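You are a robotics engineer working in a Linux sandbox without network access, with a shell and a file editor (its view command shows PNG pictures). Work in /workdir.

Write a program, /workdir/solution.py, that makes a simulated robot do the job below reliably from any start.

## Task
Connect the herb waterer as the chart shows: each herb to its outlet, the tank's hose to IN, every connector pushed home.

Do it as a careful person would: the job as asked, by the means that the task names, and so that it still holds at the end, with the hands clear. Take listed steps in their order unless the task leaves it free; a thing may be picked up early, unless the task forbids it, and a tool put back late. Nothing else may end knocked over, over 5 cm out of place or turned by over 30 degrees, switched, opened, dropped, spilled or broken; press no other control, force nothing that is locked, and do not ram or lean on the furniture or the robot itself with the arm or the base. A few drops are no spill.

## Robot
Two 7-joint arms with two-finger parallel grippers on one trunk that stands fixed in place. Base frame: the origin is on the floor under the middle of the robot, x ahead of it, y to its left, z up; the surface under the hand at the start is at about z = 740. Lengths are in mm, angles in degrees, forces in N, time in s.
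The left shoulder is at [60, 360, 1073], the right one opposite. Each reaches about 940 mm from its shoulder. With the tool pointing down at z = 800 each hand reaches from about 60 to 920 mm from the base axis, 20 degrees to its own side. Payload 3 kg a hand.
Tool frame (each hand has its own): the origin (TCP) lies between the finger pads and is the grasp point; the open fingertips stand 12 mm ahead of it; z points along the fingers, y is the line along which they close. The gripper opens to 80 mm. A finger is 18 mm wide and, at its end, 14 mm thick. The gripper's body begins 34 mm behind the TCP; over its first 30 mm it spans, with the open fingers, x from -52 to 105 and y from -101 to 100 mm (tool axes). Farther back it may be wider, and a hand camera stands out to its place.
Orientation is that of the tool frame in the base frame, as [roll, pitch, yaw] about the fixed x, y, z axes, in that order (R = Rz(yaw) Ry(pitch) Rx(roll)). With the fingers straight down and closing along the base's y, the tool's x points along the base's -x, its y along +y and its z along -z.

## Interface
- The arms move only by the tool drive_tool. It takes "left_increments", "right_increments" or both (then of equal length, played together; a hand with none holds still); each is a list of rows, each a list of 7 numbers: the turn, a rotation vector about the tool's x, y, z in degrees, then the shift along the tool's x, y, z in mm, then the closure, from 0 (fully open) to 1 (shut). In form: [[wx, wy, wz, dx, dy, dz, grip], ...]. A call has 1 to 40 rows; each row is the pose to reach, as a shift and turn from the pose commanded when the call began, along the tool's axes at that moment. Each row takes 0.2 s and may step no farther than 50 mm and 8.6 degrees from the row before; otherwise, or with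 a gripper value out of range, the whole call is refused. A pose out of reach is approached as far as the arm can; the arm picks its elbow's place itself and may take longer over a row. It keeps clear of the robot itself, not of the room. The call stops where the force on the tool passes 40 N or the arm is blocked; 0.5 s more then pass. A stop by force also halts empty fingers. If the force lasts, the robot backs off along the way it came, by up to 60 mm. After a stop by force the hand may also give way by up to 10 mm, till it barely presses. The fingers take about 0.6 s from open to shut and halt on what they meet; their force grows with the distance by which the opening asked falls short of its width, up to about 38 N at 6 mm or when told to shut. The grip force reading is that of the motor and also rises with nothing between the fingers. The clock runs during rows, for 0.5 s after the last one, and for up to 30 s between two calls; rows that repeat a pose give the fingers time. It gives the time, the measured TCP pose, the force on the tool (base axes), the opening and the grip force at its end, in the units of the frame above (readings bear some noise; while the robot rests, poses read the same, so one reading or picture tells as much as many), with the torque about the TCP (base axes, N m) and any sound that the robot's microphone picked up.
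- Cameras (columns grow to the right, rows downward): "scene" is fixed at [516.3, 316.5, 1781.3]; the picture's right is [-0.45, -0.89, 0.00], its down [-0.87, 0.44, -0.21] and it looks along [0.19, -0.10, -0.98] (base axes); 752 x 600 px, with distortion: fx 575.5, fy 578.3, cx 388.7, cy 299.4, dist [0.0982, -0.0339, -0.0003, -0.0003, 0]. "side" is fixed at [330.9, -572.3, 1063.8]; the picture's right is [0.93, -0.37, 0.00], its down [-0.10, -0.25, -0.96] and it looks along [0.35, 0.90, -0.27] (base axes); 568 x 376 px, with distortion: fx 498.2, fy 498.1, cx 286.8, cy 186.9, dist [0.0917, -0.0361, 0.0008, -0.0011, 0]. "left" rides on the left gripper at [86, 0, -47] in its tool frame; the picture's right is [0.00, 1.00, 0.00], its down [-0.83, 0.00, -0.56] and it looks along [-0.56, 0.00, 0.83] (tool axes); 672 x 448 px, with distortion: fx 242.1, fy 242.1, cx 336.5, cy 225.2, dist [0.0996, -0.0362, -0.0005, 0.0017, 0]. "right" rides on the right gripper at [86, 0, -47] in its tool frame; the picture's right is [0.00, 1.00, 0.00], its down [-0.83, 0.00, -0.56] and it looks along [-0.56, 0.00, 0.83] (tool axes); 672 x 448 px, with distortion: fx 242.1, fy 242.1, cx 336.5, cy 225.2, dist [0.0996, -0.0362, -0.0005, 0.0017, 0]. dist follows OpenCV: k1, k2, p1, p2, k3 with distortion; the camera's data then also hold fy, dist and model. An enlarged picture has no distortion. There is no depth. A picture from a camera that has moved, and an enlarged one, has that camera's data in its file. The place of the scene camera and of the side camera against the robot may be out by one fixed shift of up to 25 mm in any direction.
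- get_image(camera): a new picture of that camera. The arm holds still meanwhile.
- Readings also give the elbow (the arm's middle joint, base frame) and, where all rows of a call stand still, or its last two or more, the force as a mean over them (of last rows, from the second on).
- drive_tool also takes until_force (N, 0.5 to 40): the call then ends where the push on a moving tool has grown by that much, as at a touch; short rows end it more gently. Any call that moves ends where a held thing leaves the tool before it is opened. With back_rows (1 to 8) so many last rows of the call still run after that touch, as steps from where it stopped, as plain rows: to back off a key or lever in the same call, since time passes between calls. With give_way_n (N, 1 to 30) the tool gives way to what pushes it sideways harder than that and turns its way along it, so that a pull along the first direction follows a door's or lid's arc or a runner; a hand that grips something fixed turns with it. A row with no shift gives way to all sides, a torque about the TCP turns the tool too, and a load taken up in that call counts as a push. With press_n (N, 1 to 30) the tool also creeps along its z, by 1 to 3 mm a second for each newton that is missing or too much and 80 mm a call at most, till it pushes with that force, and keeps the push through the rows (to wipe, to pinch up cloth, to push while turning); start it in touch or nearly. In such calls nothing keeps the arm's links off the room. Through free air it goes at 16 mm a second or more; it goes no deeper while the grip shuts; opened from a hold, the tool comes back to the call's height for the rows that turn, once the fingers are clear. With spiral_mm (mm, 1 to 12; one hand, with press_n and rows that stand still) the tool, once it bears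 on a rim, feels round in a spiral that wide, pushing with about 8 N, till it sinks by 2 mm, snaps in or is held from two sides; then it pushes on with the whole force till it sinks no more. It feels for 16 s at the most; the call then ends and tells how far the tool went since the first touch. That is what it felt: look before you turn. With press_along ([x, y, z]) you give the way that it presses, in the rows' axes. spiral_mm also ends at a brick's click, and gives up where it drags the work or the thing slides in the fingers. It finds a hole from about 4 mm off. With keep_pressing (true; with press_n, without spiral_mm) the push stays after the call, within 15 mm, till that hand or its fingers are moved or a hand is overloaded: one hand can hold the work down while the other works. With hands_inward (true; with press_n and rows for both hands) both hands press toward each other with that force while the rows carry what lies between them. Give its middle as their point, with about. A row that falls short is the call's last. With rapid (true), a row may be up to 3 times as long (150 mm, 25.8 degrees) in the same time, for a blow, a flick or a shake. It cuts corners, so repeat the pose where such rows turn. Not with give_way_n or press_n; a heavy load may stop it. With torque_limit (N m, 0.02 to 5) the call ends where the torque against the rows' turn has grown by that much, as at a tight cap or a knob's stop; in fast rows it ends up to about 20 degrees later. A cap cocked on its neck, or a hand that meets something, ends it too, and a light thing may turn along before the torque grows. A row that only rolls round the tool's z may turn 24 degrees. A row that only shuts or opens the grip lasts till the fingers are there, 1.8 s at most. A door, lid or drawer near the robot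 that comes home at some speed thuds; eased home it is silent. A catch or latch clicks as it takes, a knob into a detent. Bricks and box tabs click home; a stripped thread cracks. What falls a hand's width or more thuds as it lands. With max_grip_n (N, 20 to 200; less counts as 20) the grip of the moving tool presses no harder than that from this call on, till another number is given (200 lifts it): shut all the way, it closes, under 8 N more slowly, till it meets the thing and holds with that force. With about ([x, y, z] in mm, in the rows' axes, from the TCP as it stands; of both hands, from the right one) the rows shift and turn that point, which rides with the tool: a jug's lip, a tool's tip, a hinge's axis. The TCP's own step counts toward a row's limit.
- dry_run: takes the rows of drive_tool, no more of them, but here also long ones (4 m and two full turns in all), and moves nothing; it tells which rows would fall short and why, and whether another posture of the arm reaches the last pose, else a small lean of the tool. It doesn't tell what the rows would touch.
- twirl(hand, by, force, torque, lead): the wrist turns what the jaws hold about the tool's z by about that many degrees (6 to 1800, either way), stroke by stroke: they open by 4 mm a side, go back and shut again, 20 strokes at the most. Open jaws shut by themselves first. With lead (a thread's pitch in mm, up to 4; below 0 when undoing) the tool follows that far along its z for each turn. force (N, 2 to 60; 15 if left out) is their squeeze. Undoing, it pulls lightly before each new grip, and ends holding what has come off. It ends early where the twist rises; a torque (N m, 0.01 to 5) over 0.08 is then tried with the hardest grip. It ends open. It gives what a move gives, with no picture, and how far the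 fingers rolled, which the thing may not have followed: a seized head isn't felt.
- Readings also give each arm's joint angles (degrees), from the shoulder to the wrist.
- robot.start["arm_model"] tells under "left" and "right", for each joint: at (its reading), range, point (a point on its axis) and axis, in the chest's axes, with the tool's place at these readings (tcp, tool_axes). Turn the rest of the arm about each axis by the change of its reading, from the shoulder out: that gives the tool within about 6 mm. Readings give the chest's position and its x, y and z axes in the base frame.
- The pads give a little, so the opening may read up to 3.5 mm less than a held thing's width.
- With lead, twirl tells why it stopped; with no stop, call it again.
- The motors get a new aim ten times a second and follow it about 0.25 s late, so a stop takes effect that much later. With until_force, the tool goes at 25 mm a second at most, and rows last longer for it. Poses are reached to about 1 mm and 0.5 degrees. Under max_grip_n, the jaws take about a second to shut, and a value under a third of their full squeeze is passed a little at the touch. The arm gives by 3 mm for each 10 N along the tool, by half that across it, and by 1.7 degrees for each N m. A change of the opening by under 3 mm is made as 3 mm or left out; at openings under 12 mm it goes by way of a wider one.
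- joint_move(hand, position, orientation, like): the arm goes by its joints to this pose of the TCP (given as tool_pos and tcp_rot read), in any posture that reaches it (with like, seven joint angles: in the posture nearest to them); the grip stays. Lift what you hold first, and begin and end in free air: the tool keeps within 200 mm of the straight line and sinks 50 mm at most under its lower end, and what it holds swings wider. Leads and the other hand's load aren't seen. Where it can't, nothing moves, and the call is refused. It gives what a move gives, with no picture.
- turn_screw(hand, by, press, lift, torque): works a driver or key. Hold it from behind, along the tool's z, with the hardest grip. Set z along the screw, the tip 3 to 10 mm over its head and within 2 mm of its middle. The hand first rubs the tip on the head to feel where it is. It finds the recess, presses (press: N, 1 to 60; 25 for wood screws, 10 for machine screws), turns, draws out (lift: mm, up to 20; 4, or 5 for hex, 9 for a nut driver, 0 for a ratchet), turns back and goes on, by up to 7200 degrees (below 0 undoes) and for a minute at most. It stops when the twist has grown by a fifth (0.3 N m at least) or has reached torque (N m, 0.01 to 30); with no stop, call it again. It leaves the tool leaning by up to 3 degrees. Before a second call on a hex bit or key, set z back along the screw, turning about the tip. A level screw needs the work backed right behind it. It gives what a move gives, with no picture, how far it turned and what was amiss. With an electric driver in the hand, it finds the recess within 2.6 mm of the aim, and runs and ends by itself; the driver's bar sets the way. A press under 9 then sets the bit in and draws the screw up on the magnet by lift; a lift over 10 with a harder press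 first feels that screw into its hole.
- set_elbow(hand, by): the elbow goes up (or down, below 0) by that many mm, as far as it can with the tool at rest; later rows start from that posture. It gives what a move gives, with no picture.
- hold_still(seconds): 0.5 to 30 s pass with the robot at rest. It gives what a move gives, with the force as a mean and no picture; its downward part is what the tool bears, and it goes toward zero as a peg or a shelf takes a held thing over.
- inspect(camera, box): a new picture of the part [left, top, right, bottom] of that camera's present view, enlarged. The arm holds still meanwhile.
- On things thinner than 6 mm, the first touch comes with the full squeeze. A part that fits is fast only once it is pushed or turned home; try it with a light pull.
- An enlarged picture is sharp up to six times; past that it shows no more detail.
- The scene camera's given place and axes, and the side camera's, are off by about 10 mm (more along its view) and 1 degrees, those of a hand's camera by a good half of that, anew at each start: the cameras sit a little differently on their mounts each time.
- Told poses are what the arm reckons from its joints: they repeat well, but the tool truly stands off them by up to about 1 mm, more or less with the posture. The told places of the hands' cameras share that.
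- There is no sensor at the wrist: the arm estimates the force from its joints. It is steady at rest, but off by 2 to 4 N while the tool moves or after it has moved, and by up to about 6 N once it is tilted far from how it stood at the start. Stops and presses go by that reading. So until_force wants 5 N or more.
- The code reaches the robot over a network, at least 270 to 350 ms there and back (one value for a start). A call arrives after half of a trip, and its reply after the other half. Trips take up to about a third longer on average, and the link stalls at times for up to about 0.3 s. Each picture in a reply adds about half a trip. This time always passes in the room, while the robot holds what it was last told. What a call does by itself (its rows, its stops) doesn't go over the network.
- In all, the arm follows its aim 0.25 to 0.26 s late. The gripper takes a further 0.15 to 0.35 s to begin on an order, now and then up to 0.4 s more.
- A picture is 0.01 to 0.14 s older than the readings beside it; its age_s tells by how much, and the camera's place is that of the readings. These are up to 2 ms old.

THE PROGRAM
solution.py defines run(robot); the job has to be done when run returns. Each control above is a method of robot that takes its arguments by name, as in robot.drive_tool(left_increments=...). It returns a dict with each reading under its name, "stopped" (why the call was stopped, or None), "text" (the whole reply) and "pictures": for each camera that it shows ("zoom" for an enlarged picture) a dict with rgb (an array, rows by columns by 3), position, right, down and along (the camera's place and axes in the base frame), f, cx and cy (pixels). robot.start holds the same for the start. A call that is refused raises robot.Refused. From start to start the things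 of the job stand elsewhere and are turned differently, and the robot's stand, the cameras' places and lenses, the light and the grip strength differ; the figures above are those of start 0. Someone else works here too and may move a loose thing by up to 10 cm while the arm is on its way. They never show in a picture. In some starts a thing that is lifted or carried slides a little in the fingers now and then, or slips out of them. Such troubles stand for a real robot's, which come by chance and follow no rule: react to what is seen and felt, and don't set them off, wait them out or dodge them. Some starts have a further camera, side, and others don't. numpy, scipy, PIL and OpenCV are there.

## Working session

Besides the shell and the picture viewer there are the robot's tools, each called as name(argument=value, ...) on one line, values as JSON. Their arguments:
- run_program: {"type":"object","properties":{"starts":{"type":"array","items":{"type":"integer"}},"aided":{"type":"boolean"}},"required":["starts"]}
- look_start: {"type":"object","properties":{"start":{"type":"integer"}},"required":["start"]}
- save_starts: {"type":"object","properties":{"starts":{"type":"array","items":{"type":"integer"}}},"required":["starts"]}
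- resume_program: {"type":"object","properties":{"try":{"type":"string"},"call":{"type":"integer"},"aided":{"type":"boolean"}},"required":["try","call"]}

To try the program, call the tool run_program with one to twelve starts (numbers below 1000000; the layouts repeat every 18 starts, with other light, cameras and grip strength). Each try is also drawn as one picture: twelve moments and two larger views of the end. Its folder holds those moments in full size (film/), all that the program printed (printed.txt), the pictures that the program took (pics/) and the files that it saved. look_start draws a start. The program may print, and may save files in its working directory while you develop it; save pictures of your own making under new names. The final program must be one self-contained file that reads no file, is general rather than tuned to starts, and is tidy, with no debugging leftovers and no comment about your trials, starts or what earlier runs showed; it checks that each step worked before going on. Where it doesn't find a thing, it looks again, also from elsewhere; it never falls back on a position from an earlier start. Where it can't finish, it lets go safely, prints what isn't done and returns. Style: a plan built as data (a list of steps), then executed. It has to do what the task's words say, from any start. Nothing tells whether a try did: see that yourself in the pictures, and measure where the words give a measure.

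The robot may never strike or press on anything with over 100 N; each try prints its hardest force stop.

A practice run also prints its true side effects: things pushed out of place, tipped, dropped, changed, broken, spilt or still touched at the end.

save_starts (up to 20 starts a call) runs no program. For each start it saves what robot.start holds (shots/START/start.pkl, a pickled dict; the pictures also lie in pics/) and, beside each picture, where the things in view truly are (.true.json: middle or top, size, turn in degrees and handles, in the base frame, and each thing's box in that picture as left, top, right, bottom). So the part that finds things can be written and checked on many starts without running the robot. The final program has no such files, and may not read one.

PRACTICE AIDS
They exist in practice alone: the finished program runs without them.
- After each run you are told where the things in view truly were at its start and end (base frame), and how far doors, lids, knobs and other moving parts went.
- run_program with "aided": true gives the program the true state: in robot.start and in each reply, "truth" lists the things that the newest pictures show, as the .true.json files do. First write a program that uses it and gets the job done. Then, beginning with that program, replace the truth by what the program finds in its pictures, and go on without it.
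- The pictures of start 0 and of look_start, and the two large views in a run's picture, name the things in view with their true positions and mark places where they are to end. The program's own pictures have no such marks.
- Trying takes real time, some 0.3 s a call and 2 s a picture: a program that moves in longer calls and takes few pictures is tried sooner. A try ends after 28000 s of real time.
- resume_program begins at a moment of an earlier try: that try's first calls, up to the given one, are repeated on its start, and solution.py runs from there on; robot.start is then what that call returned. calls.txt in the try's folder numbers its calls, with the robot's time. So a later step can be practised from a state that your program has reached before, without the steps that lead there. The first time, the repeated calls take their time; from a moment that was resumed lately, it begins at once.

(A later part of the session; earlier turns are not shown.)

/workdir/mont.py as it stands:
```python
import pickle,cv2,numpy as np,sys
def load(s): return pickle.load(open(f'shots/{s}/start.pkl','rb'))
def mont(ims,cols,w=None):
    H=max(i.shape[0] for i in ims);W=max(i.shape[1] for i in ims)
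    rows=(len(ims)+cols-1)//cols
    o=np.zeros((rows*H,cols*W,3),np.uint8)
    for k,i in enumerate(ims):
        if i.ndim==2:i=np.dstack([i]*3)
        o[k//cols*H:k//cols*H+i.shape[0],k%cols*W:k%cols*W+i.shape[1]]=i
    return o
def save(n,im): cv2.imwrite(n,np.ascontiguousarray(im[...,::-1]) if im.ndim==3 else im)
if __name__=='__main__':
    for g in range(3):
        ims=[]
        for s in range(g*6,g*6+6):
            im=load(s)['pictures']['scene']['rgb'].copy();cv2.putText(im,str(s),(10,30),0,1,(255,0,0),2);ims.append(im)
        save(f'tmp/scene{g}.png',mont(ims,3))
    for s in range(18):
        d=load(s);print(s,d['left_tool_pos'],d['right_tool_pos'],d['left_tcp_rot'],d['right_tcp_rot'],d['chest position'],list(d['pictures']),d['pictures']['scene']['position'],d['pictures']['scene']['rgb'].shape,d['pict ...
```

run_program(starts=[1020,1021,1022,1023,1024,1025,1026,1027,1028,1029,1030,1031])

```text
start 1020: the program ran to its end; ended at 1243 s after 601 calls; force stops 1, the hardest at 40 N; side effects: none; picture: runs/055_start1020/film.png
truly, at the start (base frame, mm): black tube middle [538.0, -29.0, 743.0]; green connector middle [549.0, 268.0, 748.0], turned 166.0 degrees; green connector middle [528.0, -325.0, 748.0], turned 174.0 degrees; black tube middle [577.0, 132.0, 743.0]; green connector middle [564.0, 428.0, 748.0], turned 171.0 degrees; green connector middle [589.0, -165.0, 748.0], turned 178.0 degrees; black tube middle [712.0, -58.0, 743.0]; green connector middle [745.0, 237.0, 748.0], turned 162.0 degrees; green connector middle [679.0, -353.0, 748.0], turned 169.0 degrees; black tube middle [660.0, 114.0, 744.0]; green connector middle [679.0, 410.0, 748.0], turned -2.0 degrees; green connector middle [643.0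, -183.0, 748.0], turned 179.0 degrees; black tube middle [668.0, 0.0, 743.0]; green connector middle [699.0, 295.0, 748.0], turned 158.0 degrees; green connector middle [639.0, -295.0, 748.0], turned 167.0 degrees; blue hose middle [734.0, -244.0, 745.0]
truly, at the end (base frame, mm): black tube middle [617.0, -98.0, 757.0]; green connector middle [767.0, -16.0, 779.0], turned 13.0 degrees; green connector middle [767.0, -184.0, 780.0], turned 109.0 degrees; black tube middle [615.0, 148.0, 758.0]; green connector middle [768.0, 190.0, 779.0], turned -4.0 degrees; green connector middle [767.0, 98.0, 780.0], turned -116.0 degrees; black tube middle [636.0, -109.0, 757.0]; green connector middle [767.0, 60.0, 780.0], turned -41.0 degrees; green connector middle [767.0, -284.0, 780.0], turned 178.0 degrees; black tube middle [643.0, 195.0, 756.0]; green connector middle [768.0, 390.0, 780.0], turned -35.0 degrees; green connector middle [768.0, 22.0, 780.0], turned 146.0 degrees; black tube middle [641.0, 131.0, 756.0]; green connector middle [768.0, 290.0, 780.0], turned 8.0 degrees; green connector middle [768.0, -54.0, 780.0], turned 163.0 degrees; blue hose middle [691.0, -257.0, 753.0]
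All connectors are home.

start 1021: the program ran to its end; ended at 1015 s after 516 calls; force stops 2, the hardest at 40 N; side effects: none; picture: runs/055_start1021/film.png
truly, at the start (base frame, mm): black tube middle [433.0, 231.0, 743.0]; green connector middle [439.0, 528.0, 748.0], turned 167.0 degrees; green connector middle [427.0, -66.0, 748.0], turned 174.0 degrees; black tube middle [499.0, 333.0, 743.0]; green connector middle [514.0, 629.0, 748.0], turned 165.0 degrees; green connector middle [483.0, 37.0, 748.0], turned 173.0 degrees; black tube middle [511.0, 215.0, 743.0]; green connector middle [530.0, 512.0, 748.0], turned 165.0 degrees; green connector middle [493.0, -81.0, 748.0], turned 172.0 degrees; black tube middle [590.0, 349.0, 743.0]; green connector middle [624.0, 645.0, 748.0], turned 160.0 degrees; green connector middle [557.0, 54.0, 748.0], turned 176.0 degrees; black tube middle [578.0, 260.0, 744.0]; green connector middle [567.0, 556.0, 748.0], turned 171.0 degrees; green connector middle [595.0, -35.0, 748.0], turned 173.0 degrees; blue hose middle [627.0, -44.0, 745.0]
truly, at the end (base frame, mm): black tube middle [518.0, 110.0, 758.0]; green connector middle [667.0, 186.0, 780.0], turned 50.0 degrees; green connector middle [668.0, 15.0, 780.0], turned 158.0 degrees; black tube middle [545.0, 293.0, 758.0]; green connector middle [668.0, 485.0, 780.0], turned -17.0 degrees; green connector middle [667.0, 148.0, 780.0], turned 114.0 degrees; black tube middle [530.0, 288.0, 759.0]; green connector middle [668.0, 385.0, 780.0], turned -53.0 degrees; green connector middle [667.0, 300.0, 780.0], turned 124.0 degrees; black tube middle [539.0, 404.0, 756.0]; green connector middle [668.0, 585.0, 780.0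], turned 1.0 degrees; green connector middle [667.0, 224.0, 780.0], turned 170.0 degrees; black tube middle [538.0, 96.0, 756.0]; green connector middle [667.0, 262.0, 780.0], turned 4.0 degrees; green connector middle [668.0, -85.0, 780.0], turned 125.0 degrees; blue hose middle [591.0, -56.0, 753.0]
All connectors are home.

start 1022: the program ran to its end; ended at 1151 s after 581 calls; force stops 0; side effects: none; picture: runs/055_start1022/film.png
truly, at the start (base frame, mm): black tube middle [350.0, 31.0, 743.0]; green connector middle [356.0, 328.0, 748.0], turned 166.0 degrees; green connector middle [344.0, -266.0, 748.0], turned 174.0 degrees; black tube middle [379.0, 205.0, 743.0]; green connector middle [364.0, 501.0, 748.0], turned 170.0 degrees; green connector middle [394.0, -92.0, 748.0], turned 178.0 degrees; black tube middle [409.0, -56.0, 743.0]; green connector middle [417.0, 241.0, 748.0], turned 165.0 degrees; green connector middle [402.0, -352.0, 748.0], turned 174.0 degrees; black tube middle [479.0, 136.0, 744.0]; green connector middle [484.0, 422.0, 748.0], turned -168.0 degrees; green connector middle [424.0, -153.0, 748.0], turned 106.0 degrees; black tube middle [458.0, 111.0, 743.0]; green connector middle [424.0, 404.0, 748.0], turned 178.0 degrees; green connector middle [502.0, -179.0, 748.0], turned 174.0 degrees; blue hose middle [512.0, -186.0, 745.0]
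truly, at the end (base frame, mm): black tube middle [418.0, -42.0, 759.0]; green connector middle [568.0, 38.0, 780.0], turned -21.0 degrees; green connector middle [568.0, -135.0, 780.0], turned 131.0 degrees; black tube middle [434.0, 173.0, 760.0]; green connector middle [568.0, 335.0, 780.0], turned -53.0 degrees; green connector middle [568.0, 0.0, 780.0], turned -169.0 degrees; black tube middle [419.0, 166.0, 759.0]; green connector middle [568.0, 235.0, 780.0], turned -62.0 degrees; green connector middle [568.0, 151.0, 780.0], turned 40.0 degrees; black tube middle [448.0, 235.0, 754.0]; green connector middle [568.0, 435.0, 780.0], turned 25.0 degrees; green connector middle [567.0, 75.0, 780.0], turned 164.0 degrees; black tube middle [445.0, -46.0, 756.0]; green connector middle [567.0, 114.0, 781.0], turned 142.0 degrees; green connector middle [567.0, -235.0, 780.0], turned 140.0 degrees; blue hose middle [486.0, -205.0, 753.0]
All connectors are home.

start 1023: the program ran to its end; ended at 957 s after 477 calls; force stops 1, the hardest at 40 N; side effects: none; picture: runs/055_start1023/film.png
truly, at the start (base frame, mm): black tube middle [554.0, 135.0, 743.0]; green connector middle [544.0, 431.0, 748.0], turned 160.0 degrees; green connector middle [566.0, -162.0, 748.0], turned -180.0 degrees; black tube middle [581.0, 226.0, 743.0]; green connector middle [583.0, 523.0, 748.0], turned 156.0 degrees; green connector middle [597.0, -70.0, 748.0], turned -179.0 degrees; black tube middle [604.0, 165.0, 743.0]; green connector middle [600.0, 462.0, 748.0], turned 152.0 degrees; green connector middle [608.0, -132.0, 748.0], turned 137.0 degrees; black tube middle [700.0, 231.0, 743.0]; green connector middle [735.0, 526.0,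 748.0], turned 161.0 degrees; green connector middle [666.0, -63.0, 748.0], turned 169.0 degrees; black tube middle [664.0, 169.0, 743.0]; green connector middle [686.0, 465.0, 748.0], turned 164.0 degrees; green connector middle [642.0, -126.0, 748.0], turned 171.0 degrees; blue hose middle [710.0, -101.0, 745.0]
truly, at the end (base frame, mm): black tube middle [615.0, 299.0, 758.0]; green connector middle [768.0, 346.0, 780.0], turned 41.0 degrees; green connector middle [768.0, 249.0, 780.0], turned 161.0 degrees; black tube middle [637.0, 267.0, 757.0]; green connector middle [768.0, 446.0, 780.0], turned -10.0 degrees; green connector middle [768.0, 98.0, 780.0], turned -162.0 degrees; black tube middle [617.0, 43.0, 757.0]; green connector middle [768.0, 135.0, 780.0], turned -3.0 degrees; green connector middle [768.0, -36.0, 780.0], turned -171.0 degrees; black tube middle [644.0, 361.0, 755.0]; green connector middle [768.0, 546.0, 780.0], turned 7.0 degrees; green connector middle [768.0, 174.0, 780.0], turned 166.0 degrees; black tube middle [638.0, 40.0, 755.0]; green connector middle [768.0, 212.0, 780.0], turned 2.0 degrees; green connector middle [768.0, -136.0, 780.0], turned -145.0 degrees; blue hose middle [689.0, -112.0, 753.0]
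All connectors are home.

start 1024: the program ran to its end; ended at 1120 s after 539 calls; force stops 0; side effects: none; picture: runs/055_start1024/film.png
truly, at the start (base frame, mm): black tube middle [351.0, 29.0, 743.0]; green connector middle [346.0, 326.0, 748.0], turned 168.0 degrees; green connector middle [357.0, -268.0, 748.0], turned 177.0 degrees; black tube middle [395.0, 201.0, 743.0]; green connector middle [405.0, 498.0, 748.0], turned 164.0 degrees; green connector middle [384.0, -95.0, 748.0], turned 173.0 degrees; black tube middle [425.0, 7.0, 743.0]; green connector middle [425.0, 303.0, 748.0], turned 166.0 degrees; green connector middle [424.0, -290.0, 748.0], turned 175.0 degrees; black tube middle [555.0, 228.0, 743.0]; green connector middle [552.0, 525.0, 748.0], turned 155.0 degrees; green connector middle [567.0, -68.0, 748.0], turned 167.0 degrees; black tube middle [524.0, 124.0, 743.0]; green connector middle [504.0, 421.0, 748.0], turned 162.0 degrees; green connector middle [546.0, -172.0, 748.0], turned -180.0 degrees; blue hose middle [495.0, -194.0, 745.0]
truly, at the end (base frame, mm): black tube middle [416.0, 177.0, 758.0]; green connector middle [568.0, 234.0, 780.0], turned 46.0 degrees; green connector middle [568.0, 149.0, 780.0], turned 142.0 degrees; black tube middle [435.0, 164.0, 757.0]; green connector middle [568.0, 335.0, 780.0], turned 30.0 degrees; green connector middle [567.0, -3.0, 780.0], turned -179.0 degrees; black tube middle [417.0, -54.0, 758.0]; green connector middle [567.0, 35.0, 780.0], turned -7.0 degrees; green connector middle [568.0, -135.0, 780.0], turned 157.0 degrees; black tube middle [440.0, 253.0, 757.0]; green connector middle [568.0, 435.0, 780.0], turned -34.0 degrees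; green connector middle [567.0, 73.0, 780.0], turned -91.0 degrees; black tube middle [438.0, -62.0, 753.0]; green connector middle [567.0, 111.0, 780.0], turned 45.0 degrees; green connector middle [568.0, -235.0, 780.0], turned -114.0 degrees; blue hose middle [484.0, -209.0, 757.0]
pot 1 to outlet 3 (from the left): the tube is caught
All connectors are home.

start 1025: the program ran to its end; ended at 1246 s after 643 calls; force stops 1, the hardest at 40 N; side effects: none; picture: runs/055_start1025/film.png
truly, at the start (base frame, mm): black tube middle [443.0, 161.0, 743.0]; green connector middle [434.0, 458.0, 748.0], turned 157.0 degrees; green connector middle [452.0, -136.0, 748.0], turned 173.0 degrees; black tube middle [471.0, 234.0, 743.0]; green connector middle [457.0, 531.0, 748.0], turned 168.0 degrees; green connector middle [485.0, -62.0, 748.0], turned 177.0 degrees; black tube middle [539.0, 130.0, 744.0]; green connector middle [504.0, 424.0, 748.0], turned -33.0 degrees; green connector middle [556.0, -166.0, 748.0], turned 164.0 degrees; black tube middle [546.0, 317.0, 747.0]; green connector middle [529.0, 609.0, 749.0], turned -5.0 degrees; green connector middle [661.0, 63.0, 748.0], turned -134.0 degrees; black tube middle [546.0, 213.0, 745.0]; green connector middle [584.0, 498.0, 748.0], turned 45.0 degrees; green connector middle [388.0, -11.0, 746.0], turned 160.0 degrees; blue hose middle [626.0, -91.0, 745.0]
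truly, at the end (base frame, mm): black tube middle [518.0, 65.0, 758.0]; green connector middle [668.0, 136.0, 780.0], turned -85.0 degrees; green connector middle [668.0, -35.0, 780.0], turned -178.0 degrees; black tube middle [533.0, 245.0, 760.0]; green connector middle [668.0, 346.0, 780.0], turned -15.0 degrees; green connector middle [668.0, 250.0, 780.0], turned -109.0 degrees; black tube middle [537.0, 41.0, 755.0]; green connector middle [668.0, 212.0, 779.0], turned -13.0 degrees; green connector middle [668.0, -135.0, 780.0], turned 170.0 degrees; black tube middle [546.0, 358.0, 759.0]; green connector middle [668.0, 546.0, 780.0], turned 149.0 degrees; green connector middle [668.0, 174.0, 780.0], turned 88.0 degrees; black tube middle [538.0, 274.0, 754.0]; green connector middle [668.0, 446.0, 780.0], turned 32.0 degrees; green connector middle [668.0, 98.0, 780.0], turned 179.0 degrees; blue hose middle [593.0, -106.0, 752.0]
All connectors are home.

start 1026: the program ran to its end; ended at 967 s after 484 calls; force stops 0; side effects: none; picture: runs/055_start1026/film.png
truly, at the start (base frame, mm): black tube middle [531.0, 295.0, 743.0]; green connector middle [526.0, 592.0, 748.0], turned 169.0 degrees; green connector middle [536.0, -2.0, 748.0], turned 177.0 degrees; black tube middle [590.0, 303.0, 745.0]; green connector middle [615.0, 595.0, 748.0], turned -1.0 degrees; green connector middle [576.0, 9.0, 748.0], turned -158.0 degrees; black tube middle [601.0, 196.0, 743.0]; green connector middle [662.0, 485.0, 748.0], turned 122.0 degrees; green connector middle [571.0, -98.0, 748.0], turned 154.0 degrees; black tube middle [641.0, 144.0, 743.0]; green connector middle [668.0, 439.0, 748.0], turned 160.0 degrees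; green connector middle [614.0, -152.0, 748.0], turned 170.0 degrees; black tube middle [673.0, 249.0, 743.0]; green connector middle [707.0, 544.0, 748.0], turned 153.0 degrees; green connector middle [642.0, -46.0, 748.0], turned 163.0 degrees; blue hose middle [717.0, -43.0, 745.0]
truly, at the end (base frame, mm): black tube middle [618.0, 105.0, 757.0]; green connector middle [768.0, 186.0, 780.0], turned -24.0 degrees; green connector middle [768.0, 14.0, 780.0], turned 174.0 degrees; black tube middle [643.0, 298.0, 757.0]; green connector middle [768.0, 485.0, 780.0], turned -4.0 degrees; green connector middle [768.0, 148.0, 780.0], turned -97.0 degrees; black tube middle [629.0, 291.0, 759.0]; green connector middle [768.0, 385.0, 780.0], turned 26.0 degrees; green connector middle [768.0, 300.0, 780.0], turned 166.0 degrees; black tube middle [638.0, 88.0, 755.0]; green connector middle [768.0, 262.0, 780.0], turned 50.0 degrees; green connector middle [768.0, -86.0, 780.0], turned 157.0 degrees; black tube middle [639.0, 403.0, 757.0]; green connector middle [768.0, 585.0, 780.0], turned -41.0 degrees; green connector middle [768.0, 224.0, 780.0], turned -160.0 degrees; blue hose middle [686.0, -56.0, 752.0]
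All connectors are home.

start 1027: the program ran to its end; ended at 970 s after 493 calls; force stops 1, the hardest at 40 N; side effects: none; picture: runs/055_start1027/film.png
truly, at the start (base frame, mm): black tube middle [446.0, 61.0, 743.0]; green connector middle [464.0, 357.0, 748.0], turned 152.0 degrees; green connector middle [428.0, -235.0, 748.0], turned 168.0 degrees; black tube middle [470.0, 293.0, 744.0]; green connector middle [479.0, 589.0, 748.0], turned 160.0 degrees; green connector middle [418.0, 2.0, 748.0], turned -106.0 degrees; black tube middle [503.0, 90.0, 744.0]; green connector middle [499.0, 386.0, 748.0], turned 171.0 degrees; green connector middle [504.0, -206.0, 748.0], turned 165.0 degrees; black tube middle [498.0, 150.0, 743.0]; green connector middle [545.0, 442.0, 748.0], turned 161.0 degrees; green connector middle [475.0, -144.0, 748.0], turned 168.0 degrees; black tube middle [579.0, 90.0, 743.0]; green connector middle [598.0, 386.0, 748.0], turned 164.0 degrees; green connector middle [560.0, -206.0, 748.0], turned 172.0 degrees; blue hose middle [609.0, -146.0, 745.0]
truly, at the end (base frame, mm): black tube middle [556.0, 159.0, 762.0]; green connector middle [668.0, 286.0, 780.0], turned 74.0 degrees; green connector middle [668.0, 199.0, 780.0], turned 133.0 degrees; black tube middle [556.0, 178.0, 760.0]; green connector middle [668.0, 386.0, 780.0], turned -9.0 degrees; green connector middle [668.0, 47.0, 780.0], turned -163.0 degrees; black tube middle [543.0, 290.0, 759.0]; green connector middle [667.0, 486.0, 780.0], turned 3.0 degrees; green connector middle [668.0, 124.0, 779.0], turned -95.0 degrees; black tube middle [538.0, 58.0, 759.0]; green connector middle [668.0, 86.0, 780.0],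 turned 9.0 degrees; green connector middle [668.0, -86.0, 780.0], turned -169.0 degrees; black tube middle [539.0, -16.0, 754.0]; green connector middle [668.0, 162.0, 780.0], turned -13.0 degrees; green connector middle [668.0, -186.0, 780.0], turned -174.0 degrees; blue hose middle [584.0, -158.0, 752.0]
All connectors are home.

start 1028: the program ran to its end; ended at 1101 s after 559 calls; force stops 0; side effects: none; picture: runs/055_start1028/film.png
truly, at the start (base frame, mm): black tube middle [428.0, 185.0, 743.0]; green connector middle [424.0, 482.0, 748.0], turned 169.0 degrees; green connector middle [433.0, -112.0, 748.0], turned 176.0 degrees; black tube middle [477.0, 204.0, 743.0]; green connector middle [477.0, 501.0, 748.0], turned 168.0 degrees; green connector middle [476.0, -92.0, 748.0], turned 175.0 degrees; black tube middle [526.0, 146.0, 743.0]; green connector middle [513.0, 442.0, 748.0], turned 158.0 degrees; green connector middle [540.0, -151.0, 748.0], turned 160.0 degrees; black tube middle [558.0, 305.0, 743.0]; green connector middle [572.0, 602.0, 748.0], turned 151.0 degrees; green connector middle [546.0, 9.0, 748.0], turned 172.0 degrees; black tube middle [593.0, 166.0, 743.0]; green connector middle [637.0, 456.0, 748.0], turned 133.0 degrees; green connector middle [593.0, -130.0, 748.0], turned 171.0 degrees; blue hose middle [612.0, -94.0, 745.0]
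truly, at the end (base frame, mm): black tube middle [542.0, 362.0, 757.0]; green connector middle [668.0, 545.0, 780.0], turned -54.0 degrees; green connector middle [667.0, 174.0, 780.0], turned 179.0 degrees; black tube middle [542.0, 108.0, 758.0]; green connector middle [667.0, 136.0, 780.0], turned 37.0 degrees; green connector middle [668.0, -35.0, 780.0], turned 119.0 degrees; black tube middle [538.0, 279.0, 756.0]; green connector middle [668.0, 445.0, 780.0], turned -39.0 degrees; green connector middle [667.0, 98.0, 780.0], turned 166.0 degrees; black tube middle [518.0, 285.0, 758.0]; green connector middle [668.0, 345.0, 780.0], turned 79.0 degrees; green connector middle [668.0, 249.0, 780.0], turned 87.0 degrees; black tube middle [548.0, 66.0, 757.0]; green connector middle [667.0, 212.0, 780.0], turned 10.0 degrees; green connector middle [668.0, -135.0, 780.0], turned -146.0 degrees; blue hose middle [582.0, -106.0, 752.0]
All connectors are home.

start 1029: the program ran to its end; ended at 1180 s after 580 calls; force stops 0; side effects: none; picture: runs/055_start1029/film.png
truly, at the start (base frame, mm): black tube middle [436.0, 13.0, 743.0]; green connector middle [437.0, 310.0, 748.0], turned 168.0 degrees; green connector middle [434.0, -283.0, 748.0], turned 175.0 degrees; black tube middle [466.0, 93.0, 743.0]; green connector middle [444.0, 389.0, 748.0], turned 172.0 degrees; green connector middle [488.0, -203.0, 748.0], turned 180.0 degrees; black tube middle [525.0, -70.0, 743.0]; green connector middle [502.0, 226.0, 748.0], turned 145.0 degrees; green connector middle [554.0, -366.0, 748.0], turned 166.0 degrees; black tube middle [533.0, 90.0, 743.0]; green connector middle [505.0, 385.0, 748.0], turned 164.0 degrees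; green connector middle [554.0, -207.0, 748.0], turned 179.0 degrees; black tube middle [614.0, 82.0, 743.0]; green connector middle [626.0, 378.0, 748.0], turned 158.0 degrees; green connector middle [601.0, -215.0, 748.0], turned 103.0 degrees; blue hose middle [601.0, -236.0, 746.0]
truly, at the end (base frame, mm): black tube middle [517.0, -107.0, 757.0]; green connector middle [667.0, -15.0, 780.0], turned -36.0 degrees; green connector middle [668.0, -185.0, 779.0], turned 176.0 degrees; black tube middle [515.0, 136.0, 758.0]; green connector middle [668.0, 185.0, 780.0], turned 71.0 degrees; green connector middle [668.0, 98.0, 780.0], turned 99.0 degrees; black tube middle [536.0, -112.0, 758.0]; green connector middle [667.0, 60.0, 780.0], turned -78.0 degrees; green connector middle [667.0, -285.0, 781.0], turned -17.0 degrees; black tube middle [535.0, 117.0, 756.0]; green connector middle [668.0, 284.0, 779.0], turned 10.0 degrees; green connector middle [667.0, -53.0, 780.0], turned -145.0 degrees; black tube middle [541.0, 205.0, 755.0]; green connector middle [668.0, 385.0, 780.0], turned 26.0 degrees; green connector middle [668.0, 23.0, 780.0], turned -121.0 degrees; blue hose middle [582.0, -254.0, 753.0]
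pot 3 to outlet 1 (from the left): the fingers came down on something
All connectors are home.

start 1030: the program ran to its end; ended at 1130 s after 573 calls; force stops 3, the hardest at 40 N; side effects: none; picture: runs/055_start1030/film.png
truly, at the start (base frame, mm): black tube middle [427.0, 126.0, 743.0]; green connector middle [425.0, 423.0, 748.0], turned 169.0 degrees; green connector middle [430.0, -171.0, 748.0], turned 176.0 degrees; black tube middle [472.0, 74.0, 743.0]; green connector middle [468.0, 371.0, 748.0], turned 168.0 degrees; green connector middle [476.0, -223.0, 748.0], turned 176.0 degrees; black tube middle [542.0, 78.0, 744.0]; green connector middle [639.0, 352.0, 748.0], turned -118.0 degrees; green connector middle [522.0, -215.0, 748.0], turned 169.0 degrees; black tube middle [516.0, 159.0, 744.0]; green connector middle [500.0, 454.0, 748.0], turned 173.0 degrees; green connector middle [539.0, -136.0, 748.0], turned 42.0 degrees; black tube middle [576.0, 99.0, 743.0]; green connector middle [586.0, 395.0, 748.0], turned 173.0 degrees; green connector middle [565.0, -198.0, 748.0], turned 166.0 degrees; blue hose middle [627.0, -140.0, 745.0]
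truly, at the end (base frame, mm): black tube middle [554.0, 220.0, 759.0]; green connector middle [667.0, 399.0, 780.0], turned 19.0 degrees; green connector middle [668.0, 49.0, 780.0], turned -169.0 degrees; black tube middle [547.0, 67.0, 762.0]; green connector middle [668.0, 86.0, 780.0], turned 1.0 degrees; green connector middle [667.0, -85.0, 780.0], turned -146.0 degrees; black tube middle [570.0, 179.0, 762.0]; green connector middle [667.0, 299.0, 780.0], turned 90.0 degrees; green connector middle [668.0, 200.0, 780.0], turned 90.0 degrees; black tube middle [565.0, 285.0, 755.0]; green connector middle [666.0, 498.0, 779.0], turned -22.0 degrees; green connector middle [667.0, 124.0, 780.0], turned -157.0 degrees; black tube middle [566.0, 11.0, 757.0]; green connector middle [667.0, 163.0, 780.0], turned 45.0 degrees; green connector middle [668.0, -185.0, 780.0], turned -162.0 degrees; blue hose middle [586.0, -153.0, 752.0]
All connectors are home.

start 1031: the program ran to its end; ended at 1351 s after 643 calls; force stops 0; side effects: none; picture: runs/055_start1031/film.png
truly, at the start (base frame, mm): black tube middle [453.0, 43.0, 743.0]; green connector middle [442.0, 340.0, 748.0], turned 172.0 degrees; green connector middle [463.0, -253.0, 748.0], turned 179.0 degrees; black tube middle [475.0, 126.0, 743.0]; green connector middle [457.0, 421.0, 748.0], turned 162.0 degrees; green connector middle [540.0, -160.0, 748.0], turned -68.0 degrees; black tube middle [514.0, 49.0, 743.0]; green connector middle [503.0, 346.0, 748.0], turned 155.0 degrees; green connector middle [525.0, -247.0, 748.0], turned 175.0 degrees; black tube middle [595.0, 134.0, 743.0]; green connector middle [616.0, 427.0, 748.0], turned 0.0 degrees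; green connector middle [602.0, -159.0, 748.0], turned -173.0 degrees; black tube middle [609.0, 200.0, 745.0]; green connector middle [605.0, 497.0, 748.0], turned -1.0 degrees; green connector middle [602.0, -96.0, 748.0], turned 177.0 degrees; blue hose middle [633.0, -189.0, 745.0]
truly, at the end (base frame, mm): black tube middle [532.0, -3.0, 760.0]; green connector middle [667.0, 37.0, 780.0], turned -89.0 degrees; green connector middle [667.0, -135.0, 780.0], turned 169.0 degrees; black tube middle [546.0, 171.0, 759.0]; green connector middle [668.0, 335.0, 780.0], turned 90.0 degrees; green connector middle [668.0, -2.0, 780.0], turned 89.0 degrees; black tube middle [563.0, 228.0, 758.0]; green connector middle [667.0, 435.0, 780.0], turned 1.0 degrees; green connector middle [667.0, 74.0, 779.0], turned -176.0 degrees; black tube middle [563.0, -35.0, 765.0]; green connector middle [667.0, 113.0, 781.0], turned -147.0 degrees; green connector middle [667.0, -234.0, 780.0], turned 109.0 degrees; black tube middle [601.0, 169.0, 759.0]; green connector middle [667.0, 236.0, 780.0], turned 89.0 degrees; green connector middle [667.0, 150.0, 780.0], turned 87.0 degrees; blue hose middle [593.0, -204.0, 752.0]
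All connectors are home.
```

```bash
cd /workdir && python - <<'E'
from dev import *
rows=[]
for s in range(1020,1032):
    fs=sorted(glob.glob(f'runs/055_start{s}/pics/*_zoom.png'),key=lambda f:int(os.path.basename(f).split('_')[0]))[-11:]
    ims=[]
    for f in fs:
        im=cv2.imread(f)[...,::-1]; h,w=im.shape[:2]
        ims.append(cv2.resize(cv2.rotate(im[h//2-110:h//2+110,w//2-110:w//2+110].copy(),cv2.ROTATE_180),(140,140),interpolation=cv2.INTER_AREA))
    r=np.hstack(ims); cv2.putText(r,str(s),(2,14),0,.5,(255,255,0),2); rows.append(r)
save('tmp/final_closeups.png',np.vstack(rows))
E
```

```text
(no output)
```

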